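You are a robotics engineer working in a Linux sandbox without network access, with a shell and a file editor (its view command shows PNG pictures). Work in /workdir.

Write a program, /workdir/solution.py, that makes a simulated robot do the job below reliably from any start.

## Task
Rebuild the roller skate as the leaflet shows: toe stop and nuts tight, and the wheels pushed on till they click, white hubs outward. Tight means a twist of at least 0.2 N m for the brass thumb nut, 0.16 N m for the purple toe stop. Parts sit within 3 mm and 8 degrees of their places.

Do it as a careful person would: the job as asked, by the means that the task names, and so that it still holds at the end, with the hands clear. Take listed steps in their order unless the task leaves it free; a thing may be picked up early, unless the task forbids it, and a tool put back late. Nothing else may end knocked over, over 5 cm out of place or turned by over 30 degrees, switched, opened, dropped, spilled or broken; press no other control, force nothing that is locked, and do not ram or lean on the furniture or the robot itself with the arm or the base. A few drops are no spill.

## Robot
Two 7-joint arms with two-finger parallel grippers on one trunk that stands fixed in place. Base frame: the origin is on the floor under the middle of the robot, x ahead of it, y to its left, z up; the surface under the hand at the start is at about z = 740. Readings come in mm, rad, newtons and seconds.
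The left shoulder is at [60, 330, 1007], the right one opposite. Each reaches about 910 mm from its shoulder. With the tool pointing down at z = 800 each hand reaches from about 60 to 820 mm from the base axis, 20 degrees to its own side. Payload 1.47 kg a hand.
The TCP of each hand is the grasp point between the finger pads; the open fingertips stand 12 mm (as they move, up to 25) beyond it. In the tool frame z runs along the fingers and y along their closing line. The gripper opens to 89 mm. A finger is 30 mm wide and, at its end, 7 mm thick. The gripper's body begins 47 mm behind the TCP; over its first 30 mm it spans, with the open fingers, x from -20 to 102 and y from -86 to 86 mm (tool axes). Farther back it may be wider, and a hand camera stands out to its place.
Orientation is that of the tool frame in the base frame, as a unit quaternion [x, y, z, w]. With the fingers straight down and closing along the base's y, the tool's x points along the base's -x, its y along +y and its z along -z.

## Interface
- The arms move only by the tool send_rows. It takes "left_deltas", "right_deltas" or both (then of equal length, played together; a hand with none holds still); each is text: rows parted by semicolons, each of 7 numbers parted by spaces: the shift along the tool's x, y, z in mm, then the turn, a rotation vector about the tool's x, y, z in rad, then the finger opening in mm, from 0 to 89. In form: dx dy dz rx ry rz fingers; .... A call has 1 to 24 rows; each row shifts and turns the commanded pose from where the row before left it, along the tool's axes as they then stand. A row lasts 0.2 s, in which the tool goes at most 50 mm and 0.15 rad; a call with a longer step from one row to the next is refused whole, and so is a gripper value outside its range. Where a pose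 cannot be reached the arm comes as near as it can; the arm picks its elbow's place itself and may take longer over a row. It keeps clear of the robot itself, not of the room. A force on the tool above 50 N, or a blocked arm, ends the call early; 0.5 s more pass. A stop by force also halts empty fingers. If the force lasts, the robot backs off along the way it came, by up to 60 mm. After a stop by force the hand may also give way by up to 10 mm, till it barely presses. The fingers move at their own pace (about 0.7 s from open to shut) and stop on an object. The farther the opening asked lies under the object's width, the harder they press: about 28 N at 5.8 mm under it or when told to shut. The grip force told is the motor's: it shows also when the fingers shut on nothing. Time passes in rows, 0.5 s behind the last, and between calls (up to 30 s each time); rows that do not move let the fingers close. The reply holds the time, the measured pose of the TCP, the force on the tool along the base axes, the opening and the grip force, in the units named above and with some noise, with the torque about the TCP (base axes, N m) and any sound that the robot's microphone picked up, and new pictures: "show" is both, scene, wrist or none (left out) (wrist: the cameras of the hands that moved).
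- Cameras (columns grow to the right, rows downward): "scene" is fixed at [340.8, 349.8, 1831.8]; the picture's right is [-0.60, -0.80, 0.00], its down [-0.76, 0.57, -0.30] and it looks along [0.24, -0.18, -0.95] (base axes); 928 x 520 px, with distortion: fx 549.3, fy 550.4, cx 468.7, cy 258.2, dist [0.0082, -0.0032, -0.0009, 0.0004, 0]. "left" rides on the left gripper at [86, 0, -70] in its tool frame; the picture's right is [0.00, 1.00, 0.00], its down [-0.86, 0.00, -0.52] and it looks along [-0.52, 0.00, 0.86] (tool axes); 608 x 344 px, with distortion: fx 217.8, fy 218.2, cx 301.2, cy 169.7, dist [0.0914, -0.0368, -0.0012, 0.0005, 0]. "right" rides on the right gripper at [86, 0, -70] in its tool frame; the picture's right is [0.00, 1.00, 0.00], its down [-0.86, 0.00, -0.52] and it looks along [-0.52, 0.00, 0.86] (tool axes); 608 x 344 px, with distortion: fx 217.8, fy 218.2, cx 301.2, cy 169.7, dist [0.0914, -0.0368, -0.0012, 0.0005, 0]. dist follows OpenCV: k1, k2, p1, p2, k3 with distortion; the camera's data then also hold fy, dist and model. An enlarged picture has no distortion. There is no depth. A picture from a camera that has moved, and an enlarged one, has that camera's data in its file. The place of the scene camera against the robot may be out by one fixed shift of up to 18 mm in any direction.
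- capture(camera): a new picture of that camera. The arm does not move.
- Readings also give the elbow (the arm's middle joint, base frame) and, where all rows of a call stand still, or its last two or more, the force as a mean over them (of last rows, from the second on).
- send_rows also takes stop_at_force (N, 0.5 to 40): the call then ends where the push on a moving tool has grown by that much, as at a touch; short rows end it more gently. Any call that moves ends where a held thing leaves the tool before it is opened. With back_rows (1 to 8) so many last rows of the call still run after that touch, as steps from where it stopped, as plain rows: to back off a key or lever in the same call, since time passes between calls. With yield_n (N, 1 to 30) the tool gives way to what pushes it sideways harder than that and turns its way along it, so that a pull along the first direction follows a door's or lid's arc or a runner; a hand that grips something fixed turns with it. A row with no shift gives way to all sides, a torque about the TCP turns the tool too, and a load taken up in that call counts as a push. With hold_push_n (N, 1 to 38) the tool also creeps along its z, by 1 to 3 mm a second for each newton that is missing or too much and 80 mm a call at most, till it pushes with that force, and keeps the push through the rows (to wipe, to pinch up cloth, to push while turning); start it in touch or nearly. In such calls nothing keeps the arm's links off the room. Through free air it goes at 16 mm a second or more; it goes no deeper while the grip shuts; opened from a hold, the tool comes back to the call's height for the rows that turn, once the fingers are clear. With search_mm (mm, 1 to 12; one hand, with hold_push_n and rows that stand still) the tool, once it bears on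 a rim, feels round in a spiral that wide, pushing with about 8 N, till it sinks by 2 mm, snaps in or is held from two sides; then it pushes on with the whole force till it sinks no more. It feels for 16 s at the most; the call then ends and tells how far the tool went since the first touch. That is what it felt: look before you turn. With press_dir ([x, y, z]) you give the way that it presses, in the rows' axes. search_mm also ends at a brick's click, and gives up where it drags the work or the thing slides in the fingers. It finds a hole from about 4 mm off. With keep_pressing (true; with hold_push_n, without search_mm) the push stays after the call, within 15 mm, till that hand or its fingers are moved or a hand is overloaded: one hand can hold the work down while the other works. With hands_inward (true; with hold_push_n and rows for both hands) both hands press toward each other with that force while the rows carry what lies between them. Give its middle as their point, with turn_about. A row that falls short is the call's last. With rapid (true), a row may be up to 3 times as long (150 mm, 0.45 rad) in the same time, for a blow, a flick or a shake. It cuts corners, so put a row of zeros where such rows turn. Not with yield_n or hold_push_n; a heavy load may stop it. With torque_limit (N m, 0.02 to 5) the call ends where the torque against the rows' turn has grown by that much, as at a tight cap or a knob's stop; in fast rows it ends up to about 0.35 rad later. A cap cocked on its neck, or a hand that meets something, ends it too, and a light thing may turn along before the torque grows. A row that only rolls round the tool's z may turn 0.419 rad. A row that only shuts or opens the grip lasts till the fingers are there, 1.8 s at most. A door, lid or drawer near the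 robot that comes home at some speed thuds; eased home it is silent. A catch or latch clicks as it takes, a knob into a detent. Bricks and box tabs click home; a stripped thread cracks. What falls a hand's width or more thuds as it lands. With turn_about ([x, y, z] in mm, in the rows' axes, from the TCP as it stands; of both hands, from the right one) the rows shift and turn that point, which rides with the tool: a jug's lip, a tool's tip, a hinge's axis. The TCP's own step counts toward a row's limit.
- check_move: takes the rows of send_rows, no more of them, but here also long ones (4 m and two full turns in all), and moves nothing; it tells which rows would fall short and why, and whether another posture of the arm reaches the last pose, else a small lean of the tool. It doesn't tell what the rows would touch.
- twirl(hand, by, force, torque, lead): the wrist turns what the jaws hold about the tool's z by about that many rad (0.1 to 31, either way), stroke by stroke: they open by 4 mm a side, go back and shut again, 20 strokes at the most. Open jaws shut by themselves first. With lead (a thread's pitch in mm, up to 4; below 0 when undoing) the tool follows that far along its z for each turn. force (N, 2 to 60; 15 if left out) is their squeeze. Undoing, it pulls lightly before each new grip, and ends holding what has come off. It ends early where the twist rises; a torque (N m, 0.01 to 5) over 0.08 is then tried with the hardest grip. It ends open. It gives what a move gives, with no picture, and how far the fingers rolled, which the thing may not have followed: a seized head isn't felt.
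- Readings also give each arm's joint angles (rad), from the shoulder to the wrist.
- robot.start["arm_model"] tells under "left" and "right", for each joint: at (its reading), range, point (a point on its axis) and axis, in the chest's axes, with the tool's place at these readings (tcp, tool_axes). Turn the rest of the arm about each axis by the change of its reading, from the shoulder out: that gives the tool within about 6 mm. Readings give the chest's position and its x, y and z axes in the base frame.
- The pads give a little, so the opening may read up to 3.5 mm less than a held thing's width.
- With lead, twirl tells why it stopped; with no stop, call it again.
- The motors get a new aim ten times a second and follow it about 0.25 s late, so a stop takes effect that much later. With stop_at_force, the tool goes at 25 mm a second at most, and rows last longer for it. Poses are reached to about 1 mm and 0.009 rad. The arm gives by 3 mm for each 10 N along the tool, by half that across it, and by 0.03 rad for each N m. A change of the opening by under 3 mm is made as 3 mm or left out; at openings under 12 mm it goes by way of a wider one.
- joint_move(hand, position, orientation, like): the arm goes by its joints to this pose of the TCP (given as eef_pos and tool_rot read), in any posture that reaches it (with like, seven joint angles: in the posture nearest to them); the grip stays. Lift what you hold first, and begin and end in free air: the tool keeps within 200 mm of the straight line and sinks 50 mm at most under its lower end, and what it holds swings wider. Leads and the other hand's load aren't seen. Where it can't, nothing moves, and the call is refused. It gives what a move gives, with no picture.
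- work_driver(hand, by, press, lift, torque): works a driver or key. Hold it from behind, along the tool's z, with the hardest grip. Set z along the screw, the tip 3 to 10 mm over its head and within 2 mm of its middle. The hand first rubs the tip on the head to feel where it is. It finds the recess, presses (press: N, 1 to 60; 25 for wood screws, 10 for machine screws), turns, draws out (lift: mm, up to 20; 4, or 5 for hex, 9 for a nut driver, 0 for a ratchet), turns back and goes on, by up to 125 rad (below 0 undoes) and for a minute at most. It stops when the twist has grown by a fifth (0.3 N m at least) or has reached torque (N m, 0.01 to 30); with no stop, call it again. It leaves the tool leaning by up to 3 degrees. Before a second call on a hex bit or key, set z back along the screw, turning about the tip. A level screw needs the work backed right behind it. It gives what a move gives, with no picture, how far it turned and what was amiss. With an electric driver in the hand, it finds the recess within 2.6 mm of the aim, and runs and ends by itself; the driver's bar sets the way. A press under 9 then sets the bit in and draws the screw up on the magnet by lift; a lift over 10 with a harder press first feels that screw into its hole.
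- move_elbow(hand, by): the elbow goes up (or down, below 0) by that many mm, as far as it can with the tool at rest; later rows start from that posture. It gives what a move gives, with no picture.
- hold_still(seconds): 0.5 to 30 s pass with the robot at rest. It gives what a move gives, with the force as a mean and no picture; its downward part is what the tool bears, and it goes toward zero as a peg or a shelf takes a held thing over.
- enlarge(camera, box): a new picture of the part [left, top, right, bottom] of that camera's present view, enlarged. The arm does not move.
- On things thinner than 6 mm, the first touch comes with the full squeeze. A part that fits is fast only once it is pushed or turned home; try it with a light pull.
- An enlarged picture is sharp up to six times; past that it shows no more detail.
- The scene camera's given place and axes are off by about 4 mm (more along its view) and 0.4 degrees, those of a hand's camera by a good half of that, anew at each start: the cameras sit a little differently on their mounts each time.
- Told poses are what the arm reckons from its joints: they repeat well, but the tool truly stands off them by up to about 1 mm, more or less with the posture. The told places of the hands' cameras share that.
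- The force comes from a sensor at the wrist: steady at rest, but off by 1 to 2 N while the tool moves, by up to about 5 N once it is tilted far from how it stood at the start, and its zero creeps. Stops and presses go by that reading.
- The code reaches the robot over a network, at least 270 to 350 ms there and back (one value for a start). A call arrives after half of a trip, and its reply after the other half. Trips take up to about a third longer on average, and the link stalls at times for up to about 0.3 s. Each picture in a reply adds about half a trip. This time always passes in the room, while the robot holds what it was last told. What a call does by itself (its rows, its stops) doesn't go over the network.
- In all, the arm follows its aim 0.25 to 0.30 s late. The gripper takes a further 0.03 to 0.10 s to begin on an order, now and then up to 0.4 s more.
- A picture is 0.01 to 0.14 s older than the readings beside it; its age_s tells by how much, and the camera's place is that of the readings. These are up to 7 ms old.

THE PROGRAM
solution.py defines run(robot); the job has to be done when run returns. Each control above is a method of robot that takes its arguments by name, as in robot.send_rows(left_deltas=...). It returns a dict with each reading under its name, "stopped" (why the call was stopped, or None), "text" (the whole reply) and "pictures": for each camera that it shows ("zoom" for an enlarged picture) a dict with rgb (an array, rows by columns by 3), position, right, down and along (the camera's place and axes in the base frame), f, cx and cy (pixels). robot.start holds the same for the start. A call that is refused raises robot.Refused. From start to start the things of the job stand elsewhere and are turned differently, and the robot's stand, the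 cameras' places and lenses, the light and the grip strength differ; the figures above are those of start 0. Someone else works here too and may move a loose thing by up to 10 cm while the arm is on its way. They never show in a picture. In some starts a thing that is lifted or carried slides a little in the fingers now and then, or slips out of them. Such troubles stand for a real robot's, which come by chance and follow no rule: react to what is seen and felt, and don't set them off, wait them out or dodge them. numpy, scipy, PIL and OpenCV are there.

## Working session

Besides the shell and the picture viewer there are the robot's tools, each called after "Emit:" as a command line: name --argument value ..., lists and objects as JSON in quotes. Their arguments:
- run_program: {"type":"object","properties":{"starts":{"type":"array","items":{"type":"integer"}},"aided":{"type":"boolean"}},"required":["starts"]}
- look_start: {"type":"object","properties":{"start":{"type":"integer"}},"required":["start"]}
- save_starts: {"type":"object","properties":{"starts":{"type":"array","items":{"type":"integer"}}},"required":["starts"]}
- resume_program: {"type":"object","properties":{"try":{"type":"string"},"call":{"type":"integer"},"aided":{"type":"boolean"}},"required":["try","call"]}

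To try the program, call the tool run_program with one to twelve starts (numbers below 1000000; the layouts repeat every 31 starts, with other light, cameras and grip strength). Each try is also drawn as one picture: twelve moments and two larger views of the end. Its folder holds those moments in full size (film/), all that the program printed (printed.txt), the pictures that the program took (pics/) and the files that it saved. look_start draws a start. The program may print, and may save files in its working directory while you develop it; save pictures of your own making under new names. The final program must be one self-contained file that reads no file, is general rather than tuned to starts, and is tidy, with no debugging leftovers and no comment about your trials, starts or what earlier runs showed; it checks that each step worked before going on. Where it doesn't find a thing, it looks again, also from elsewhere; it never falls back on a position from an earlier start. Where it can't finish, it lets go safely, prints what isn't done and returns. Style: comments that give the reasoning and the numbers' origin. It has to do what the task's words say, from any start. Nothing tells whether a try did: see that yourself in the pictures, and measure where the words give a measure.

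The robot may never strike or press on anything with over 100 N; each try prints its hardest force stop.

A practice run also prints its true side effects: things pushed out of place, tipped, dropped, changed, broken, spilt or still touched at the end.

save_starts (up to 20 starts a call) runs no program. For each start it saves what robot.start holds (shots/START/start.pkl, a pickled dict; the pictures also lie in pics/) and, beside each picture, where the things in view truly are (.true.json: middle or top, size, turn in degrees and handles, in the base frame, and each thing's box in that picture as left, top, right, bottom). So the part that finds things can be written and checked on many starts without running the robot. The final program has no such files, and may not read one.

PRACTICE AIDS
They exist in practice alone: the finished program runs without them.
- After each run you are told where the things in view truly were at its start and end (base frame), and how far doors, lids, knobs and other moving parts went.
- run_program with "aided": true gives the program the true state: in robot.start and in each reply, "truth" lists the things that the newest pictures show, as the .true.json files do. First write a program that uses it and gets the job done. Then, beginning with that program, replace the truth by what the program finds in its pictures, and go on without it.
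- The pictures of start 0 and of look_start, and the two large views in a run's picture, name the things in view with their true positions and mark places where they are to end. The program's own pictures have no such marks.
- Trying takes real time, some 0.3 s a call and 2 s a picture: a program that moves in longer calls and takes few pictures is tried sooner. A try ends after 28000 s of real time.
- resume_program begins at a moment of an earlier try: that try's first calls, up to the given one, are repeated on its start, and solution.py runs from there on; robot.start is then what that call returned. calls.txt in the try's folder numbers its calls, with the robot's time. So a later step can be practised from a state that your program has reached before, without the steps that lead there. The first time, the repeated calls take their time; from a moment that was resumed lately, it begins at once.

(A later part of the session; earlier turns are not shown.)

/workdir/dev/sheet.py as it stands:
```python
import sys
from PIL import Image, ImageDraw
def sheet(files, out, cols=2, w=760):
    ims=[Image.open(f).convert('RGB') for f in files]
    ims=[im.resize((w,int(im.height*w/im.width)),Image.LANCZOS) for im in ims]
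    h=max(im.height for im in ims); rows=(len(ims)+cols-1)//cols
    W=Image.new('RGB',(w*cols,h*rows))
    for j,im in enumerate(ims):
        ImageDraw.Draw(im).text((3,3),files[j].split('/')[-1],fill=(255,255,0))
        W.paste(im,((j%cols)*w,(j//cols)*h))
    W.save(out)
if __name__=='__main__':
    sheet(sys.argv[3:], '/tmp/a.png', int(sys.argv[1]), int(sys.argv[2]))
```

Emit:
run_program --starts '[1,2,3,4]'

```text
start 1: the program ran to its end; ended at 421 s after 178 calls; force stops 0; side effects: none; picture: runs/022_start1/film.png
truly, at the start (base frame, mm): steel washer middle [651.0, 203.0, 760.0], turned -107.0 degrees; orange cushion middle [668.0, 255.0, 756.0], turned -107.0 degrees; blue cushion middle [684.0, 308.0, 755.0], turned -107.0 degrees; steel washer middle [701.0, 360.0, 760.0], turned -107.0 degrees; skate truck middle [605.0, 404.0, 773.0], turned -17.0 degrees; steel washer middle [709.0, -66.0, 760.0], turned -96.0 degrees; orange cushion middle [703.0, -121.0, 756.0], turned -96.0 degrees; blue cushion middle [698.0, -176.0, 755.0], turned -96.0 degrees; steel washer middle [692.0, -230.0, 760.0], turned -96.0 degrees; skate truck middle [588.0, -233.0, 773.0], turned -6.0 degrees; pink wheel middle [550.0, 232.0, 780.0], turned -85.0 degrees; pink wheel middle [570.0, 297.0, 780.0], turned -85.0 degrees; brass thumb nut middle [718.0, 416.0, 755.0], turned -107.0 degrees; pink wheel middle [605.0, -53.0, 780.0], turned -118.0 degrees; pink wheel middle [598.0, -120.0, 780.0], turned -118.0 degrees; brass thumb nut middle [687.0, -288.0, 755.0], turned -96.0 degrees
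truly, at the end (base frame, mm): steel washer middle [651.0, 203.0, 760.0], turned -108.0 degrees; orange cushion middle [760.0, 110.0, 921.0], turned -128.0 degrees; blue cushion middle [684.0, 308.0, 755.0], turned -108.0 degrees; steel washer middle [760.0, 110.0, 913.0], turned -129.0 degrees; skate truck middle [605.0, 404.0, 773.0], turned -18.0 degrees; steel washer middle [709.0, -66.0, 760.0], turned -96.0 degrees; orange cushion middle [703.0, -121.0, 756.0], turned -96.0 degrees; blue cushion middle [698.0, -176.0, 755.0], turned -96.0 degrees; steel washer middle [676.0, 110.0, 913.0], turned -61.0 degrees; skate truck middle [588.0, -233.0, 773.0], turned -6.0 degrees; pink wheel middle [550.0, 232.0, 780.0], turned 171.0 degrees; pink wheel middle [570.0, 296.0, 780.0], turned 171.0 degrees; brass thumb nut middle [718.0, 416.0, 755.0], turned -108.0 degrees; pink wheel middle [605.0, -53.0, 780.0], turned -115.0 degrees; pink wheel middle [598.0, -120.0, 780.0], turned -100.0 degrees; brass thumb nut middle [687.0, -288.0, 755.0], turned -96.0 degrees
-0.2 -0.6 -0.0 2.3 -0.0 0.9 0.0
368.9 l swing<overlook<hunt p[ 510.7   47.2 1044.6] F[-0.1 -0.4 -0.1] M[ 0.05 -0.03  0.04] g88.8 q0.5 -0.1 0.0 2.1 0.0 0.7 -0.0
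  stray orange cushion 0.31 (array([602.69, -88.59, 757.54]), array([-0.05,  0.06,  1.  ]))
375.7 l move<pick_out<hunt p[ 365.1   -3.1 1044.3] F[-0.3 -0.2  0.3] M[ 0.04 -0.02  0.03] g88.8 q0.6 -0.4 0.2 2.4 -0.0 0.7 0.3
  two looks 0.17 [594.73 -86.9  761.91] [-0.98  0.22 -0.  ] free 0.17 [591.33 -81.48 782.37] [-0.96  0.26  0.06]
379.7 l swing<park<use p[ 435.6  518.3 1110.4] F[ 0.  -0.4  0.1] M[0.04 0.   0.03] g88.8 q-0.5 -0.6 -0.0 2.3 -0.0 0.9 0.0
381.6 r swing<overlook<hunt p[ 702.7 -338.1 1045.5] F[-0.4  0.9  1.1] M[-0.11  0.   -0.04] g88.8 q-0.0 0.2 -0.0 1.7 0.0 0.8 0.0
  stray orange cushion 0.0 False
385.5 r swing<overlook<hunt p[ 501.9 -339.7 1045. ] F[-0.7  0.4  0.5] M[-0.06 -0.07 -0.03] g88.8 q-0.0 -0.4 -0.0 2.4 -0.0 0.7 -0.0
  stray orange cushion 0.0 False
388.9 r swing<park<use p[ 471.6 -412.1 1110.6] F[-1.  -0.2 -0.2] M[ 0.   -0.14  0.01] g88.8 q-0.2 -0.6 -0.0 2.3 0.0 0.9 -0.0
390.9 l swing<overlook<hunt p[ 702.9  208.8 1043.8] F[-0.6 -0.5 -0.1] M[ 0.04 -0.08  0.03] g88.8 q0.2 0.3 0.0 1.6 -0.0 0.8 0.0
  stray orange cushion 0.63 (array([785.03,  49.48, 763.3 ]), array([0.99, 0.09, 0.05]))
396.7 l move<pick_out<hunt p[ 527.7   44.5 1044.3] F[-0.3 -0.2  0.1] M[ 0.02 -0.03  0.03] g88.8 q0.4 -0.1 0.2 2.0 -0.2 0.8 0.6
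  two looks 0.27 [784.95  45.63 751.96] [-0.99 -0.17 -0.  ] free 0.31 [783.46  51.5  764.86] [-0.98 -0.2   0.01]
399.8 l swing<overlook<hunt p[ 504.5  213.9 1044.3] F[-0.4  0.   0. ] M[ 0.   -0.05  0.02] g88.8 q0.3 -0.4 0.0 2.4 0.0 0.7 -0.0
  stray orange cushion 0.0 False
403.6 l swing<overlook<hunt p[ 702.4  379.3 1044.9] F[ 0.1 -0.1  0.1] M[ 0.02 -0.01  0.02] g88.8 q-0.1 0.2 -0.0 1.7 0.0 0.8 -0.0
  stray orange cushion 0.0 False
408.3 l swing<overlook<hunt p[ 503.1  376.1 1044.7] F[-0.3  0.1  0.4] M[-0.02 -0.01  0.  ] g88.8 q-0.1 -0.4 -0.0 2.4 -0.0 0.7 0.0
  stray orange cushion 0.0 False
413.0 l swing<overlook<hunt p[ 679.2  538.1 1044.9] F[-0.5 -0.1 -0.1] M[ 0.01 -0.07  0.01] g88.8 q-0.3 0.3 -0.0 1.6 0.0 0.8 -0.0
  stray orange cushion 0.0 False
417.6 l swing<overlook<hunt p[ 506.   542.6 1044.3] F[-0.3 -0.2  0.5] M[ 0.01 -0.02  0.01] g88.8 q-0.4 -0.3 -0.0 2.3 -0.0 0.7 -0.0
  stray orange cushion 0.0 False
DEFEAT a orange cushion is not to be found
421.1 l swing<park<use p[ 436.1  518.5 1109.3] F[-0.3  0.   0.5] M[-0.01 -0.02  0.  ] g88.8 q-0.4 -0.6 -0.0 2.3 -0.0 0.9 0.0

start 2: the program ran to its end; ended at 759 s after 277 calls; force stops 0; side effects: none; picture: runs/022_start2/film.png
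truly, at the start (base frame, mm): steel washer middle [730.0, 364.0, 760.0], turned -86.0 degrees; orange cushion middle [727.0, 419.0, 756.0], turned -86.0 degrees; blue cushion middle [723.0, 474.0, 755.0], turned -86.0 degrees; steel washer middle [720.0, 529.0, 760.0], turned -86.0 degrees; skate truck middle [615.0, 535.0, 773.0], turned 4.0 degrees; steel washer middle [752.0, -137.0, 760.0], turned -79.0 degrees; orange cushion middle [762.0, -191.0, 756.0], turned -79.0 degrees; blue cushion middle [773.0, -245.0, 755.0], turned -79.0 degrees; steel washer middle [783.0, -299.0, 760.0], turned -79.0 degrees; skate truck middle [684.0, -331.0, 773.0], turned 11.0 degrees; pink wheel middle [625.0, 354.0, 780.0], turned -64.0 degrees; pink wheel middle [621.0, 422.0, 780.0], turned -64.0 degrees; brass thumb nut middle [716.0, 587.0, 755.0], turned -86.0 degrees; pink wheel middle [648.0, -154.0, 780.0], turned -102.0 degrees; pink wheel middle [661.0, -220.0, 780.0], turned -102.0 degrees; brass thumb nut middle [794.0, -356.0, 755.0], turned -79.0 degrees
truly, at the end (base frame, mm): steel washer middle [730.0, 364.0, 760.0], turned -86.0 degrees; orange cushion middle [759.0, 110.0, 921.0], turned -129.0 degrees; blue cushion middle [723.0, 474.0, 755.0], turned -86.0 degrees; steel washer middle [759.0, 110.0, 912.0], turned -121.0 degrees; skate truck middle [772.0, 110.0, 926.0], turned 0.0 degrees; steel washer middle [752.0, -137.0, 760.0], turned -79.0 degrees; orange cushion middle [677.0, 110.0, 921.0], turned -52.0 degrees; blue cushion middle [773.0, -245.0, 755.0], turned -79.0 degrees; steel washer middle [675.0, 109.0, 912.0], turned -34.0 degrees; skate truck middle [674.0, 87.0, 926.0], turned -154.0 degrees; pink wheel middle [625.0, 354.0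, 780.0], turned -79.0 degrees; pink wheel middle [621.0, 422.0, 780.0], turned -80.0 degrees; brass thumb nut middle [716.0, 587.0, 755.0], turned -86.0 degrees; pink wheel middle [648.0, -154.0, 780.0], turned 1.0 degrees; pink wheel middle [661.0, -220.0, 780.0], turned 2.0 degrees; brass thumb nut middle [794.0, -356.0, 755.0], turned -79.0 degrees
   62.7 1046. ] F[-0.4  0.2  0.6] M[-0.05  0.    0.  ] g25.2 q0.4 0.3 0.0 1.6 -0.0 0.8 0.0
650.4 l fingers<overlook<hunt p[ 654.9   61.2 1046.1] F[-0.1  0.2  0.7] M[-0.05  0.05 -0.01] g88.8 q0.4 0.3 0.0 1.6 -0.0 0.8 0.0
  stray truck 0.48 (array([765.88,  83.86, 793.69]), array([-0.1 , -0.99, -0.02]))
663.0 l move<pick_out<hunt p[ 679.   279.3 1045.8] F[-0.1  0.1  0.6] M[-0.04  0.05 -0.01] g88.8 q0.1 0.2 -0.1 1.7 0.2 0.8 -0.5
  two looks 0.32 [768.45  85.14 780.82] [-0.1  -1.   -0.01] free 0.34 [766.94  82.75 802.23] [-0.08 -1.   -0.03]
667.3 l swing<overlook<hunt p[ 505.4   43.9 1045.5] F[-0.4  0.1  0.3] M[-0.04  0.    0.  ] g88.8 q0.5 -0.1 0.0 2.1 -0.0 0.7 0.0
  stray truck 0.44 (array([443.95,  23.19, 792.95]), array([ 1.  , -0.03,  0.04]))
680.1 l move<pick_out<hunt p[ 209.2   78.1 1045.3] F[0.  0.3 0.6] M[-0.05  0.04 -0.02] g88.8 q0.8 -1.1 0.3 2.7 0.1 1.1 0.4
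  two looks 0.26 [441.81  22.98 781.11] [ 1.   -0.01  0.01] free 0.28 [443.53  22.73 782.47] [ 1.   -0.01 -0.05]
686.5 l swing<overlook<hunt p[ 699.8  207.2 1045.5] F[0.  0.4 0.5] M[-0.09  0.06 -0.02] g88.8 q0.2 0.3 -0.0 1.6 0.0 0.8 -0.0
  stray truck 0.44 (array([799.94,   7.35, 792.92]), array([1.  , 0.  , 0.04]))
699.7 l move<pick_out<hunt p[ 542.9   18.2 1045.4] F[0.  0.4 0.5] M[-0.08  0.05 -0.02] g88.8 q0.5 0.0 0.1 1.9 -0.3 0.8 0.6
  two looks 0.27 [801.83  -0.99 780.91] [ 1.   -0.    0.06] free 0.27 [802.32  -0.49 777.83] [ 1.   -0.01  0.06]
704.3 l swing<overlook<hunt p[ 501.4  211.7 1045.5] F[-0.3  0.2  0.4] M[-0.05  0.01  0.  ] g88.8 q0.3 -0.4 0.0 2.4 0.0 0.7 0.0
  stray truck 0.38 (array([443.15, 143.38, 793.16]), array([ 1.  ,  0.09, -0.02]))
717.1 l move<pick_out<hunt p[ 203.8  167.  1045.4] F[0.  0.  0.3] M[-0.03  0.04  0.01] g88.8 q0.5 -1.4 0.4 2.8 0.2 1.3 0.4
  two looks 0.31 [453.08 143.95 779.76] [-1.    0.01 -0.06] free 0.34 [453.05 144.12 778.52] [-1.    0.01 -0.06]
723.0 l swing<overlook<hunt p[ 700.1  376.4 1045.4] F[ 0.3 -0.3  0.8] M[-0.01  0.11  0.02] g88.8 q-0.0 0.2 -0.1 1.7 0.0 0.8 -0.0
  stray truck 0.46 (array([802.24, 299.21, 794.77]), array([1.  , 0.01, 0.  ]))
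735.1 l move<pick_out<hunt p[ 544.3  285.9 1045.3] F[-0.2 -0.1  0.2] M[-0.02  0.    0.01] g88.8 q0.0 -0.3 0.1 2.3 -0.1 0.7 0.2
  two looks 0.37 [804.63 297.66 780.78] [1.   0.02 0.01] free 0.39 [804.84 296.92 779.24] [1.   0.03 0.02]
DEFEAT a truck lies where the fingers cannot get at it
758.8 l swing<park<use p[ 435.1  517.9 1110.7] F[-0.1 -0.1 -0.1] M[-0.03  0.    0.  ] g88.8 q-0.4 -0.6 -0.0 2.3 -0.0 0.9 0.0

start 3: the program ran to its end; ended at 1262 s after 538 calls; force stops 0; side effects: none; picture: runs/022_start3/film.png
truly, at the start (base frame, mm): steel washer middle [710.0, 342.0, 760.0], turned -88.0 degrees; orange cushion middle [708.0, 397.0, 756.0], turned -88.0 degrees; blue cushion middle [706.0, 452.0, 755.0], turned -88.0 degrees; steel washer middle [704.0, 507.0, 760.0], turned -88.0 degrees; skate truck middle [599.0, 516.0, 773.0], turned 2.0 degrees; steel washer middle [721.0, -139.0, 760.0], turned -69.0 degrees; orange cushion middle [740.0, -191.0, 756.0], turned -69.0 degrees; blue cushion middle [760.0, -242.0, 755.0], turned -69.0 degrees; steel washer middle [780.0, -293.0, 760.0], turned -69.0 degrees; skate truck middle [688.0, -343.0, 773.0], turned 21.0 degrees; pink wheel middle [605.0, 336.0, 780.0], turned -65.0 degrees; pink wheel middle [602.0, 403.0, 780.0], turned -65.0 degrees; brass thumb nut middle [701.0, 565.0, 755.0], turned -88.0 degrees; pink wheel middle [622.0, -174.0, 780.0], turned -92.0 degrees; pink wheel middle [646.0, -238.0, 780.0], turned -92.0 degrees; brass thumb nut middle [801.0, -348.0, 755.0], turned -69.0 degrees
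truly, at the end (base frame, mm): steel washer middle [760.0, 110.0, 946.0], turned -100.0 degrees; orange cushion middle [761.0, 111.0, 921.0], turned -129.0 degrees; blue cushion middle [760.0, 111.0, 938.0], turned -90.0 degrees; steel washer middle [761.0, 111.0, 912.0], turned -122.0 degrees; skate truck middle [773.0, 111.0, 926.0], turned 0.0 degrees; steel washer middle [677.0, 110.0, 946.0], turned -47.0 degrees; orange cushion middle [675.0, 110.0, 921.0], turned -30.0 degrees; blue cushion middle [677.0, 110.0, 938.0], turned -92.0 degrees; steel washer middle [676.0, 110.0, 912.0], turned -30.0 degrees; skate truck middle [663.0, 110.0, 926.0], turned -179.0 degrees; pink wheel middle [784.0, 162.0, 942.0], turned 180.0 degrees; pink wheel middle [651.0, 161.0, 942.0], turned -179.0 degrees; brass thumb nut middle [760.0, 110.0, 954.0], turned -66.0 degrees; pink wheel middle [783.0, 59.0, 942.0], turned 0.0 degrees; pink wheel middle [653.0, 58.0, 942.0], turned 1.0 degrees; brass thumb nut middle [676.0, 110.0, 954.0], turned 23.0 degrees
 0.02 -0.01  0.02] g52.9 q-0.0 0.2 0.3 2.2 0.3 0.0 -1.7
1241.6 l press<slide_on<attempt p[649.7 163.1 946.6] F[-1.1  6.1 -2. ] M[-0.02  0.05 -0.03] g52.9 q0.1 0.2 0.1 2.2 0.2 0.0 -1.5
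1242.7 l move<ease<press p[649.6 163.  946.6] F[-0.6  3.3 -1.1] M[0.   0.04 0.  ] g52.9 q0.1 0.2 0.1 2.2 0.2 0.0 -1.5
1243.7 l move<ease<press p[649.4 163.  946.6] F[ 0.4  2.  -1.2] M[0.01 0.03 0.01] g52.9 q0.1 0.2 0.2 2.2 0.2 0.0 -1.5
  pressed 0.76 [-0.64 -0.88  0.66]
  push 0.0 2.0 [ 0.4   0.01 -1.22]
1244.7 l move<push_home<attempt p[649.5 162.7 946.5] F[-0.7  6.9 -1. ] M[-0.02  0.05 -0.03] g52.9 q0.1 0.2 0.2 2.2 0.2 0.0 -1.5
  push 0.3 6.9 [-0.69  0.01 -1.08]
1245.7 l move<push_home<attempt p[649.3 162.1 946.4] F[-5.4 11.3  1.5] M[-0.07  0.06 -0.06] g52.9 q0.2 0.2 0.1 2.2 0.2 0.0 -1.5
  push 0.9 11.3 [-5.38 -0.03  1.37]
1246.8 l move<push_home<attempt p[648.8 162.  946.4] F[ 0.8 11.5 -0.6] M[-0.02  0.04  0.04] g52.9 q0.2 0.2 0.1 2.2 0.1 0.0 -1.5
  push 1.0 11.5 [ 0.82  0.01 -0.73]
1247.8 l move<push_home<attempt p[648.6 161.6 946.3] F[-2.8 16.4  0.2] M[-0.04  0.03  0.07] g52.9 q0.2 0.2 0.1 2.2 0.1 0.0 -1.5
  push 1.4 16.4 [-2.76 -0.01  0.02]
1248.8 l move<push_home<attempt p[648.4 161.4 946.1] F[-1.1 18.7  0.2] M[-0.03  0.03  0.09] g52.9 q0.2 0.2 0.1 2.2 0.1 0.0 -1.5
  push 1.6 18.7 [-1.06 -0.   -0.01]
1249.8 l move<push_home<attempt p[648.4 161.3 946.1] F[-2.6 24.   0.9] M[0.04 0.04 0.04] g52.9 q0.2 0.2 0.1 2.2 0.1 0.0 -1.4
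  push 1.7 24.0 [-2.55 -0.01  0.63]
1250.9 l move<push_home<attempt p[648.3 160.9 946. ] F[-1.1 27.5  0.9] M[0.11 0.04 0.11] g52.9 q0.3 0.2 0.0 2.2 0.1 0.0 -1.4
  push 2.1 27.5 [-1.04 -0.01  0.59]
1251.9 l move<push_home<attempt p[647.9 160.1 946.3] F[-2.6 30.9  1.6] M[ 0.12  0.   -0.05] g52.9 q0.3 0.2 0.0 2.2 0.1 0.0 -1.4 heard: snap
  push 2.9 30.9 [-2.53 -0.02  1.26]
1253.3 l move<push_home<attempt p[648.1 160.2 946.2] F[ 1.8  1.6 -1.4] M[-0.04  0.06  0.03] g52.9 q0.2 0.2 0.1 2.2 0.1 0.0 -1.4
1254.6 l fingers<let_go<attempt p[647.5 159.4 946.6] F[ 0.  -0.7  0. ] M[0.06 0.01 0.05] g64.8 q0.3 0.2 0.0 2.2 0.0 0.0 -1.4
1256.4 l move<let_go<attempt p[647.6 194.1 947.4] F[ 0.1 -0.7  0.2] M[0.07 0.05 0.05] g64.8 q0.1 0.2 0.2 2.2 0.2 0.0 -1.6
  seated 0.55 [ 0.68 -1.67 -1.16] [1.49 0.24 0.  ]
CHECKPOINT 536
ALL DONE
1258.9 l move<rise<use p[ 620.7  199.7 1045.9] F[ 0.1 -0.6  0.1] M[0.06 0.04 0.04] g64.8 q0.1 -0.1 0.2 2.2 0.2 0.3 -1.6
1261.7 l swing<park<use p[ 435.5  517.6 1109.9] F[ 0.2 -0.5  0. ] M[0.06 0.04 0.03] g64.8 q-0.5 -0.6 -0.0 2.3 -0.0 0.9 0.0

start 4: the program ran to its end; ended at 1302 s after 558 calls; force stops 0; side effects: none; picture: runs/022_start4/film.png
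truly, at the start (base frame, mm): steel washer middle [710.0, 253.0, 760.0], turned -77.0 degrees; orange cushion middle [698.0, 307.0, 756.0], turned -77.0 degrees; blue cushion middle [686.0, 360.0, 755.0], turned -77.0 degrees; steel washer middle [674.0, 414.0, 760.0], turned -77.0 degrees; skate truck middle [569.0, 404.0, 773.0], turned 13.0 degrees; steel washer middle [694.0, -95.0, 760.0], turned -92.0 degrees; orange cushion middle [692.0, -150.0, 756.0], turned -92.0 degrees; blue cushion middle [691.0, -205.0, 755.0], turned -92.0 degrees; steel washer middle [690.0, -260.0, 760.0], turned -92.0 degrees; skate truck middle [585.0, -270.0, 773.0], turned -2.0 degrees; pink wheel middle [609.0, 227.0, 780.0], turned -55.0 degrees; pink wheel middle [594.0, 293.0, 780.0], turned -55.0 degrees; brass thumb nut middle [661.0, 471.0, 755.0], turned -77.0 degrees; pink wheel middle [589.0, -89.0, 780.0], turned -114.0 degrees; pink wheel middle [587.0, -157.0, 780.0], turned -114.0 degrees; brass thumb nut middle [688.0, -318.0, 755.0], turned -92.0 degrees
truly, at the end (base frame, mm): steel washer middle [676.0, 111.0, 912.0], turned -92.0 degrees; orange cushion middle [760.0, 110.0, 921.0], turned -82.0 degrees; blue cushion middle [761.0, 110.0, 938.0], turned -66.0 degrees; steel washer middle [760.0, 111.0, 912.0], turned -98.0 degrees; skate truck middle [663.0, 110.0, 926.0], turned -179.0 degrees; steel washer middle [759.0, 110.0, 946.0], turned -70.0 degrees; orange cushion middle [675.0, 110.0, 921.0], turned -77.0 degrees; blue cushion middle [676.0, 110.0, 938.0], turned -91.0 degrees; steel washer middle [677.0, 110.0, 946.0], turned -81.0 degrees; skate truck middle [773.0, 111.0, 926.0], turned 0.0 degrees; pink wheel middle [784.0, 162.0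, 942.0], turned -180.0 degrees; pink wheel middle [650.0, 161.0, 942.0], turned -179.0 degrees; brass thumb nut middle [760.0, 110.0, 954.0], turned -38.0 degrees; pink wheel middle [784.0, 59.0, 942.0], turned 0.0 degrees; pink wheel middle [653.0, 58.0, 942.0], turned 1.0 degrees; brass thumb nut middle [676.0, 110.0, 954.0], turned 4.0 degrees
7.3 l move<carry<slide_on p[647.4 201.6 944.4] F[-0.3 -0.8 -0.6] M[ 0.04 -0.02  0.08] g53.2 q0.0 0.2 0.3 2.2 0.5 0.0 -1.9
  held 0.48 [ 0.03  0.34 -0.45] [-0.07 -0.12 -0.  ] slid 0.76 [ 2.55  0.11 -2.16] [-0.12  0.05 -0.  ]
  host 0.8 [2.3  1.59 0.02] pin 0.39 [-0.02  0.01  0.22]
1279.5 l move<slide_on<attempt p[651.2 196.3 942.2] F[-0.3 -0.9 -0.7] M[ 0.06 -0.03  0.12] g53.2 q0.0 0.2 0.2 2.2 0.5 0.0 -1.9
1283.3 l press<slide_on<attempt p[651.4 165.7 942.9] F[-4.1  6.5  0.6] M[ 0.03 -0.01 -0.06] g53.2 q0.2 0.2 0.1 2.2 0.3 0.0 -1.7
1284.4 l move<ease<press p[651.2 165.7 942.9] F[-1.2  2.6 -0.1] M[ 0.01 -0.05  0.04] g53.2 q0.2 0.2 0.1 2.2 0.3 0.0 -1.7
1285.5 l move<ease<press p[650.1 165.7 943.4] F[ 0.6  1.3 -1.5] M[ 0.05 -0.07  0.09] g53.2 q0.2 0.2 0.1 2.2 0.3 0.0 -1.7
1286.6 l move<ease<press p[650.  165.6 943.2] F[-0.6  0.6 -0.6] M[ 0.03 -0.05  0.08] g53.2 q0.2 0.2 0.1 2.2 0.3 0.0 -1.7
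  pressed 0.06 [ 1.36 -0.8  -0.04]
  push 0.0 0.6 [-0.6 -0.  -0.6]
1287.8 l move<push_home<attempt p[650.2 165.5 943. ] F[-0.6  3.6 -0.7] M[ 0.07 -0.08  0.11] g53.2 q0.2 0.2 0.1 2.2 0.4 0.0 -1.7
  push 0.1 3.6 [-0.61 -0.   -0.68]
1288.9 l move<push_home<attempt p[650.3 165.3 943.3] F[-1.5  8.7  0. ] M[ 0.05 -0.03  0.04] g53.2 q0.2 0.2 0.1 2.2 0.3 0.0 -1.7
  push 0.3 8.7 [-1.52  0.    0.05]
1290.0 l move<push_home<attempt p[650.3 165.  943.2] F[-2.4 12.   0.7] M[ 0.07 -0.03  0.07] g53.2 q0.2 0.2 0.1 2.2 0.3 0.0 -1.7
  push 0.6 12.0 [-2.42  0.01  0.77]
1291.1 l move<push_home<attempt p[650.  164.9 942.8] F[-1.9 15.4 -0.3] M[ 0.06 -0.05  0.09] g53.2 q0.2 0.2 0.1 2.2 0.3 0.0 -1.6
  push 0.7 15.4 [-1.93  0.   -0.21]
1292.3 l move<push_home<attempt p[649.3 163.7 943.2] F[-2.9 18.8  1.1] M[-0.06 -0.06  0.15] g53.2 q0.3 0.2 0.0 2.2 0.3 0.0 -1.6 heard: snap
  push 1.9 18.8 [-2.93  0.01  1.21]
1293.8 l move<push_home<attempt p[649.4 163.7 943.2] F[ 0.  -1.1  0.3] M[ 0.02 -0.01  0.27] g52.9 q0.3 0.2 0.1 2.2 0.3 0.0 -1.6
1295.2 l fingers<let_go<attempt p[649.4 163.8 943.1] F[-0.8 -0.7  0.3] M[ 0.04 -0.05  0.08] g65.1 q0.2 0.2 0.1 2.2 0.3 0.0 -1.6
1296.8 l move<let_go<attempt p[649.5 198.7 943.7] F[-0.3 -1.   0.2] M[0.06 0.   0.09] g65.1 q0.0 0.2 0.2 2.2 0.5 0.0 -1.8
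  seated 0.5 [ 1.14 -1.16 -1.04] [ 1.26  1.37 -0.01]
CHECKPOINT 556
ALL DONE
1299.4 l move<rise<use p[ 622.6  204.9 1044.1] F[-0.5 -0.5  0.3] M[ 0.02 -0.03  0.06] g65.1 q0.1 -0.1 0.1 2.2 0.3 0.3 -1.6
1302.3 l swing<park<use p[ 435.2  519.  1109.8] F[-0.6 -0.6  0.6] M[ 0.02 -0.03  0.03] g65.1 q-0.5 -0.6 -0.0 2.3 0.0 0.9 -0.0
```

```bash
cd /workdir/runs; cat > ../dev/brief.sh <<'EOF'
#!/bin/bash
# brief.sh run : log without the per-call trace
grep -v -E '^[0-9]+\.[0-9] [lr] |^  push |^  hub' /workdir/runs/$1/printed.txt | sed 's/array//g; s/  */ /g' | cut -c1-190
EOF
chmod +x ../dev/brief.sh; ../dev/brief.sh 022_start1 | head -90
```

```text
calib left 0.55 [-1.96 1.95 2.82]
calib right 0.59 [ 0.21 -0.8 0.86]
skate 0.79 [718.93 110.59 901.46] [-0.03 -0.02 0.12]
board 1 0.7 [684.29 309.56 750.4 ] [ 0. 0. -17.44]
board -1 0.67 [ 698.41 -175.48 750.67] [-0. 0. -5.87]
 stray toe stop 0.64 (([524.73, 75.97, 764.48]), ([ 0., -0., -1.]))
 two looks 0.86 [524.73 75.77 755.29] [-0.01 -0. 1. ] free 0.86 [524.81 75.82 755.19] [-0.02 -0.01 1. ]
CHECKPOINT 26
== toe stop: left cost 3.13 from [524.73 75.77 755.29] z [ 0.57 -0.32 -0.76] -> [ 0.11 0.63 -0.77] arc 200
 pick toe stop 0.78 (([524.16, 75.77, 755.12]), ([-0.57, 0. , -0.17]), ([-0., -0., -0.]))
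 held 0.74 [-0.3 0.73 0. ] [-0.01 -0.01 0. ] slid 0.76 [-0.07 0.72 0.3 ] [-0.05 -1.03 0. ]
 host 0.71 [ 0.03 0.41 -0.77] pin 0.73 [ 0. 0.04 -0. ]
 felt 5.82 [1.13 0.64 5.82]
 stroke 0 0.27 7.3 False 200 [-0.04 0.66 5.28] F [-3.1 1.3 -0.1] twist 0.045 37.3
 stroke 1 0.27 6.3 False 200 [1.53 0.12 5.94] F [-3.1 2.1 3. ] twist 0.064 37.5
 stroke 2 0.27 5.3 False 200 [1.27 0.33 4.95] F [-3.4 2.6 3.8] twist 0.035 37.5
 stroke 3 0.27 4.3 False 200 [1.38 0.27 3.65] F [-3.8 3. 3.8] twist 0.07 37.5
 stroke 4 0.27 3.3 False 200 [1.33 0.24 2.43] F [-3.8 2.6 3.4] twist 0.057 38.1
 stroke 5 0.27 2.3 False 200 [1.23 0.23 1.34] F [-4.5 3.4 4. ] twist 0.073 38.1
 stroke 6 0.27 1.3 False 200 [0.95 0.22 0.56] F [-4. 3.8 1. ] twist 0.06 38.1
 stroke 7 0.27 0.3 True 23 [-0.25 1.08 1.53] F [-1. 2.3 2.5] twist -0.19 37.5
 stroke 8 snug 0.27 0.19 True 6 [-0.36 0.68 1.35] F [-2. 1.3 1.3] twist -0.261 38.1
 seated 0.74 [ 0.08 -0.25 0.89] [-0.44 0.01 -0. ]
CHECKPOINT 79
== lower rear steel washer: left cost 1.16 from [700.77 362.03 760.9 ] z [ 0.5 0.02 -0.87] -> [ 0.47 -0.17 -0.87] arc 0
 pick steel washer 0.74 (([700.89, 360.94, 761.82]), ([ 0.12, -1.09, 0.92]), ([-0., 0., 0.]))
 held 0.76 [ 0.53 0.09 -0.03] [0.01 0.08 0. ] slid 0.81 [ 0.37 0.1 -0.53] [ 0.12 1.83 -0.01]
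 host 0.73 [-0.28 -0.06 0.24] pin 0.75 [ 0.03 -0.09 0. ]
 pressed 21.26 [ 0.17 0.68 21.25]
 felt 0.4 [-0.74 1.41 0.4 ]
 seated 0.71 [-0.58 -0.16 0.65] [ 0.13 -0.08 0. ]
CHECKPOINT 94
== lower front steel washer: right cost 1.16 from [ 692.79 -230.19 761.17] z [ 0.5 0.04 -0.87] -> [ 0.38 0.32 -0.87] arc 0
 pick steel washer 0.77 (([ 693.06, -230.09, 762.11]), ([0.27, 0.1 , 0.94]), ([-0., 0., 0.]))
 held 0.72 [ 0.53 0.22 -0.03] [-0.01 0.09 -0. ] slid 0.75 [ 0.38 0.23 -0.43] [0.05 2.12 0.01]
 host 0.81 [-0.6 -0.14 1.65] pin 0.78 [-0.02 -0.02 -0. ]
 pressed -0.34 [ 0.52 -0.19 -0.45]
 seated 0.73 [0.05 0.09 0.35] [ 0.66 -0.16 0. ]
CHECKPOINT 111
== rear orange cushion: left cost 1.23 from [667.8 257.09 756.4 ] z [ 0.5 0.02 -0.87] -> [ 0.47 -0.17 -0.87] arc 0
 pick orange cushion 0.82 (([668.07, 255.91, 757.26]), ([ 0.27, -1.18, 0.86]), ([ 0., -0., -0.]))
 held 0.66 [ 0.43 0.17 -0.08] [-0.01 0.05 -0. ] slid 0.74 [-1.3 0.25 -4.8 ] [ 0.41 2.5 -0.05]
 host 0.76 [-0.3 -0.24 0.38] pin 0.74 [ 0.05 -0.11 0. ]
 pressed 40.98 [ 0.12 -0.62 40.87]
 felt -4.35 [-1.33 1.05 -4.35]
 seated 0.75 [ 0.02 -0.03 0.76] [-0.12 -0.08 -0. ]
CHECKPOINT 129
== front orange cushion: right cost 1.89 from [ 704.03 -120.76 756.67] z [ 0.46 0.45 -0.77] -> [ 0.6 0.22 -0.77] arc 0
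 pick orange cushion 0.8 (([ 703.56, -120.9 , 755.32]), ([-0.46, -0.13, -1.35]), ([-0., 0., 0.]))
front orange cushion: the orange cushion is not where it was; trying again
 stray orange cushion 0.0 False
 stray orange cushion 0.0 False
 stray orange cushion 0.52 (([820.79, 154.12, 763.98]), ([ 0.74, -0.67, 0.03]))
 two looks 0.24 [816.88 149.95 751.87] [ 0.64 -0.77 0. ] free 0.28 [815.94 148.91 757.05] [ 0.66 -0.75 0.01]
 stray orange cushion 0.0 False
 stray orange cushion 0.31 (([602.69, -88.59, 757.54]), ([-0.05, 0.06, 1. ]))
 two looks 0.17 [594.73 -86.9 761.91] [-0.98 0.22 -0. ] free 0.17 [591.33 -81.48 782.37] [-0.96 0.26 0.06]
 stray orange cushion 0.0 False
 stray orange cushion 0.0 False
 stray orange cushion 0.63 (([785.03, 49.48, 763.3 ]), ([0.99, 0.09, 0.05]))
 two looks 0.27 [784.95 45.63 751.96] [-0.99 -0.17 -0. ] free 0.31 [783.46 51.5 764.86] [-0.98 -0.2 0.01]
 stray orange cushion 0.0 False
 stray orange cushion 0.0 False
 stray orange cushion 0.0 False
 stray orange cushion 0.0 False
 stray orange cushion 0.0 False
DEFEAT a orange cushion is not to be found
```

```bash
cd /workdir/runs; ../dev/brief.sh 022_start2 | head -130; ls 022_start1/*.jpg | sed -n 10,30p | xargs -n1 basename | tr '\n' ' '
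```

```text
calib left 0.54 [ 1.08 -0.84 -1.6 ]
calib right 0.55 [-1.65 -0.06 -0.43]
skate 0.8 [717.14 109.87 902.65] [ 0.05 -0.05 0.07]
board 1 0.59 [722.66 473.24 750.78] [0. 0. 3.67]
board -1 0.54 [ 774.01 -244.98 750.96] [ 0. 0. 10.57]
 stray toe stop 0.67 (([605.52, 21.78, 764.49]), ([ 0., 0., -1.]))
 two looks 0.85 [605.35 21.84 755.28] [-0.01 -0. 1. ] free 0.85 [605.4 21.88 755.21] [-0.01 -0.01 1. ]
CHECKPOINT 26
== toe stop: left cost 3.58 from [605.35 21.84 755.28] z [ 0.5 0.59 -0.64] -> [ 0.13 0.76 -0.64] arc 200
 pick toe stop 0.76 (([605.86, 22.17, 755.7 ]), ([0.52, 0.33, 0.42]), ([-0., 0., -0.]))
 held 0.73 [ 1.15 -0. 0.37] [-0.01 -0. -0. ] slid 0.73 [ 1.16 -0.06 0.28] [-0.3 -0.04 -0.01]
 host 0.76 [ 0.28 0.15 -0.49] pin 0.67 [ 0.07 0.03 -0. ]
 felt 5.59 [ 0.57 -0.72 5.59]
 stroke 0 0.27 7.3 False 175 [ 0.11 -0.52 5.2 ] F [ 7.3 -5.7 -0.6] twist 0.093 37.2
 stroke 1 0.27 6.43 False 175 [ 0.48 -0.61 5.85] F [12.5 -5.6 2.1] twist 0.116 38.0
 stroke 2 0.27 5.55 False 175 [ 0.02 -0.69 4.7 ] F [15. -5.4 1.5] twist 0.125 37.6
 stroke 3 0.27 4.68 False 175 [-0.81 -0.27 4.41] F [16.1 -5.2 2.1] twist 0.151 37.2
 stroke 4 0.27 3.8 False 175 [-0.51 -0.5 3.26] F [15.6 -7.1 0.9] twist 0.136 38.0
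 stroke 5 0.27 2.93 False 176 [-0.27 -0.48 3.31] F [23.9 -4.3 1.2] twist 0.213 37.6
 stroke 6 0.27 2.05 False 176 [-0.28 -0.34 3.07] F [14.1 -1.6 1.7] twist -0.058 37.6
 stroke 7 0.27 1.17 True 84 [ 0.06 -2.01 3.16] F [-0.1 -0.8 0. ] twist 0.048 38.0
 stroke 8 snug 0.27 0.75 False 68 [ 0.03 -0.29 1.42] F [ 4.3 -0.7 0. ] twist 0.107 37.6
 stroke 9 0.24 0.4 True 143 [ 0.77 -0.22 1.33] F [1.4 1.7 0.4] twist -0.092 37.6
 stroke 10 snug 0.24 -0.31 True 6 [-0.51 -0.53 1.15] F [-2.3 0.6 0.7] twist -0.275 38.0
 seated 0.71 [ 0.27 -0.12 -0. ] [-1.12 -1.62 0. ]
CHECKPOINT 90
== lower rear steel washer: left cost 1.20 from [719.14 528.13 761.28] z [ 0.49 0.12 -0.87] -> [ 0.47 -0.17 -0.87] arc 0
 pick steel washer 0.73 (([719.65, 528.43, 762.66]), ([0.51, 0.3 , 1.38]), ([-0., 0., 0.]))
 held 0.78 [ 1.1 -0.04 0.06] [-0.02 0.11 0. ] slid 0.81 [ 1.12 -0.04 0.23] [-0.44 1.56 0.02]
 host 0.73 [ 0.45 -0.17 0.25] pin 0.7 [0.09 0.01 0.01]
 pressed -0.25 [ 0.28 0.19 -0.27]
 seated 0.71 [-0.83 -0.06 0.45] [-0.66 0.68 -0. ]
CHECKPOINT 106
== lower front steel washer: right cost 1.18 from [ 784.11 -299.05 761.46] z [ 0.5 0. -0.87] -> [ 0.38 0.32 -0.87] arc 0
 pick steel washer 0.75 (([ 784.37, -299.91, 762.95]), ([ 0.26, -0.87, 1.49]), ([-0., 0., 0.]))
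 held 0.69 [ 0. -0.03 0.09] [-0.01 0.13 -0. ] slid 0.74 [ 0.02 -0. 0.34] [ 0.28 2.16 -0.01]
 host 0.74 [ 2.54 -0.24 2.27] pin 0.75 [ 0. -0.04 -0. ]
 pressed -2.02 [-0.52 -0.42 -1.72]
 seated 0.66 [-0.21 0.16 -0.53] [ 0.36 0.23 -0. ]
CHECKPOINT 123
== rear orange cushion: left cost 1.40 from [726.18 418.35 756.78] z [ 0.46 0.2 -0.87] -> [ 0.47 -0.17 -0.87] arc 0
 pick orange cushion 0.79 (([726.34, 418.63, 756.86]), ([0.16, 0.28, 0.08]), ([ 0., -0., -0.]))
 held 0.7 [ 1.22 0.02 -0.05] [ 0.02 -0.01 0. ] slid 0.7 [ 0.58 -0.06 -0.88] [-0.31 5.55 0.02]
 host 0.81 [ 0.78 -0.03 0. ] pin 0.73 [0.03 0.02 0.01]
 pressed 0.05 [-0.15 -0.32 0.06]
 seated 0.71 [ 0.26 -0.23 3.17] [ 1.17 2.27 -0. ]
CHECKPOINT 140
== front orange cushion: right cost 1.71 from [ 763.92 -190.91 756.96] z [ 0.49 -0.08 -0.87] -> [ 0.49 0.09 -0.87] arc 0
 pick orange cushion 0.73 (([ 763.01, -191.98, 756.34]), ([-0.91, -1.06, -0.62]), ([-0., -0., 0.]))
 held 0.62 [ 0.26 0.22 -0.01] [ 0.06 -0.1 -0. ] slid 0.66 [-0.19 0.19 -0.51] [0.08 4.8 0. ]
 host 0.63 [ 1.14 -0.3 1.02] pin 0.41 [ 0. -0.05 -0. ]
 pressed 16.22 [ 0.93 -0.46 14.01]
 felt -0.76 [ 0.28 -0.93 -0.76]
 seated 0.69 [ 0.99 -0.7 1.71] [-0.21 4.79 0. ]
CHECKPOINT 156
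== rear truck: left cost 2.62 from [601.55 533.61 777.98] z [ 0.33 -0.48 -0.81] -> [ 0.3 -0.5 -0.81] arc 0
 pick truck 0.75 (([601.29, 534.17, 778.59]), ([-0.26, 0.56, 0.6 ]), ([-0. , 0. , 0.08]))
 held 0.75 [ 0.23 -0.78 0.18] [-0.08 -0.03 0.27] slid 0.78 [-0.08 -0.84 1.04] [0.19 0.44 0.49]
 host 0.8 [0.49 0. 0.32] pin 0.64 [-0.2 0.1 -0. ]
 pressed -0.63 [ 0.62 0.45 -0.59]
 seated 0.71 [-0.66 0.12 0.08] [-0.1 -0.07 -0.08]
CHECKPOINT 173
== front truck: right cost 3.35 from [ 671.48 -333.29 778.16] z [ 0.09 -0.49 -0.87] -> [ 0. 0.5 -0.87] arc 0
 pick truck 0.82 (([ 671.6 , -335.17, 778.54]), ([ 0.12, -1.87, 0.38]), ([-0. , -0. , 0.14]))
front truck: the truck slipped out of the fingers; trying again
 stray truck 0.5 (([ 669.02, -337.24, 759.3 ]), ([ 0.3 , 0.06, -0.95]))
 two looks 0.33 [ 677.29 -331.39 761.49] [-0.35 -0.46 0.81] free 0.46 [ 673.04 -331.75 770.48] [-0.18 -0.29 0.94]
== front truck: right cost 2.42 from [ 673.04 -331.75 770.48] z [ 0.08 -0.08 -0.99] -> [ 0.16 0.34 -0.92] arc 0
 pick truck 0.44 (([ 673.09, -332.93, 770.52]), ([ 0.05, -1.18, 0.04]), ([0. , 0. , 0.39]))
 held 0.37 [0.22 0.45 0.04] [0.01 0.01 0.08] slid 0.45 [ 1.21 -1.47 7.62] [-12.98 2.39 2.66]
 host 0.68 [ 1.55 -0.43 0.59] pin 0.49 [-0.16 -0.17 -0. ]
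 pressed 32.16 [ 1.69 0.59 29.14]
 felt 15.82 [ 0.62 0.55 15.82]
 held 0.51 [-0.84 -0.22 0.04] [0.01 0.09 0.21] slid 0.63 [-1.11 -0.71 0.74] [-3.88 2.71 0.38]
 host 0.71 [1.56 0.28 0.86] pin 0.56 [-0.04 -0.06 -0. ]
 pressed 32.73 [ 1.09 7.11 32.61]
 felt 22.64 [ 3.14 8.08 22.64]
 held 0.29 [-0.2 3.05 1.67] [-0.01 0. 0.06] slid 0.41 [-0.16 -0.11 9.41] [-0.33 2.37 0.29]
 host 0.69 [ 1.38 -0.12 0.9 ] pin 0.52 [ 0.12 -0.16 0. ]
 pressed 27.57 [ 3.61 19.76 25.22]
 felt 3.66 [ 6.07 23.3 3.46]
front truck: the truck does not go onto its pin; trying again
 stray truck 0.38 (([ 826.63, -323.27, 790.75]), ([-0.97, -0.2 , -0.15]))
 two looks 0.25 [ 827.16 -323.18 790.8 ] [-0.97 -0.2 -0.12] free 0.28 [ 827.31 -325.71 786.58] [-0.97 -0.2 -0.17]
 stray truck 0.46 (([ 807.67, -238.53, 792.12]), ([-0.96, -0.19, -0.19]))
 two looks 0.3 [ 809.04 -238.26 790.59] [-0.97 -0.2 -0.11] free 0.37 [ 808. -238.5 789.13] [-0.96 -0.2 -0.19]
 stray truck 0.48 (([ 808.14, -231.44, 792.87]), ([-0.97, -0.2 , -0.12]))
 two looks 0.32 [ 809.14 -231.87 790.37] [-0.98 -0.2 -0.06] free 0.38 [ 808.75 -233.28 788.57] [-0.97 -0.19 -0.12]
 stray truck 0.38 (([ 449.13, -218.3 , 792.52]), ([ 0.99, -0. , -0.11]))
 two looks 0.26 [ 446.2 -211.85 780.45] [ 1. -0. -0.09] free 0.28 [ 447.9 -212.94 784.41] [ 0.99 -0. -0.12]
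 stray truck 0.4 (([ 461.01, -127.49, 794.08]), ([-1. , -0. , -0.01]))
 two looks 0.27 [ 445.02 -127.62 780.62] [ 1. -0.01 -0.06] free 0.28 [ 445.11 -128.86 780.27] [ 1. -0.01 -0.07]
 stray truck 0.48 (([765.88, 83.86, 793.69]), ([-0.1 , -0.99, -0.02]))
 two looks 0.32 [768.45 85.14 780.82] [-0.1 -1. -0.01] free 0.34 [766.94 82.75 802.23] [-0.08 -1. -0.03]
 stray truck 0.44 (([443.95, 23.19, 792.95]), ([ 1. , -0.03, 0.04]))
 two looks 0.26 [441.81 22.98 781.11] [ 1. -0.01 0.01] free 0.28 [443.53 22.73 782.47] [ 1. -0.01 -0.05]
 stray truck 0.44 (([799.94, 7.35, 792.92]), ([1. , 0. , 0.04]))
 two looks 0.27 [801.83 -0.99 780.91] [ 1. -0. 0.06] free 0.27 [802.32 -0.49 777.83] [ 1. -0.01 0.06]
 stray truck 0.38 (([443.15, 143.38, 793.16]), ([ 1. , 0.09, -0.02]))
 two looks 0.31 [453.08 143.95 779.76] [-1. 0.01 -0.06] free 0.34 [453.05 144.12 778.52] [-1. 0.01 -0.06]
 stray truck 0.46 (([802.24, 299.21, 794.77]), ([1. , 0.01, 0. ]))
 two looks 0.37 [804.63 297.66 780.78] [1. 0.02 0.01] free 0.39 [804.84 296.92 779.24] [1. 0.03 0.02]
DEFEAT a truck lies where the fingers cannot get at it
f010_pick_toe_stop.jpg f011_sight_toe_stop.jpg f012_seated_toe_stop.jpg f013_pick_steel_washer.jpg f014_sight_lower_rear_steel_washer.jpg f015_seated_lower_rear_steel_washer.jpg f016_pick_steel_washer.jpg f017_sight_lower_front_steel_washer.jpg f018_seated_lower_front_steel_washer.jpg f019_pick_orange_cushion.jpg f020_sight_rear_orange_cushion.jpg f021_seated_rear_orange_cushion.jpg f022_pick_orange_cushion.jpg f023_stray_orange_cushion.jpg f024_stray_orange_cushion.jpg f025_stray_orange_cushion.jpg f026_stray2_orange_cushion.jpg f027_stray2_orange_cushion.jpg f028_stray_orange_cushion.jpg f029_stray_orange_cushion.jpg f030_stray2_orange_cushion.jpg 
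```

```bash
cd /workdir/runs/022_start1; python3 ../../dev/sheet.py 3 600 f006* f019* f020* f021* f022* f023* f024* f025* f026*
```

```text
(no output)
```

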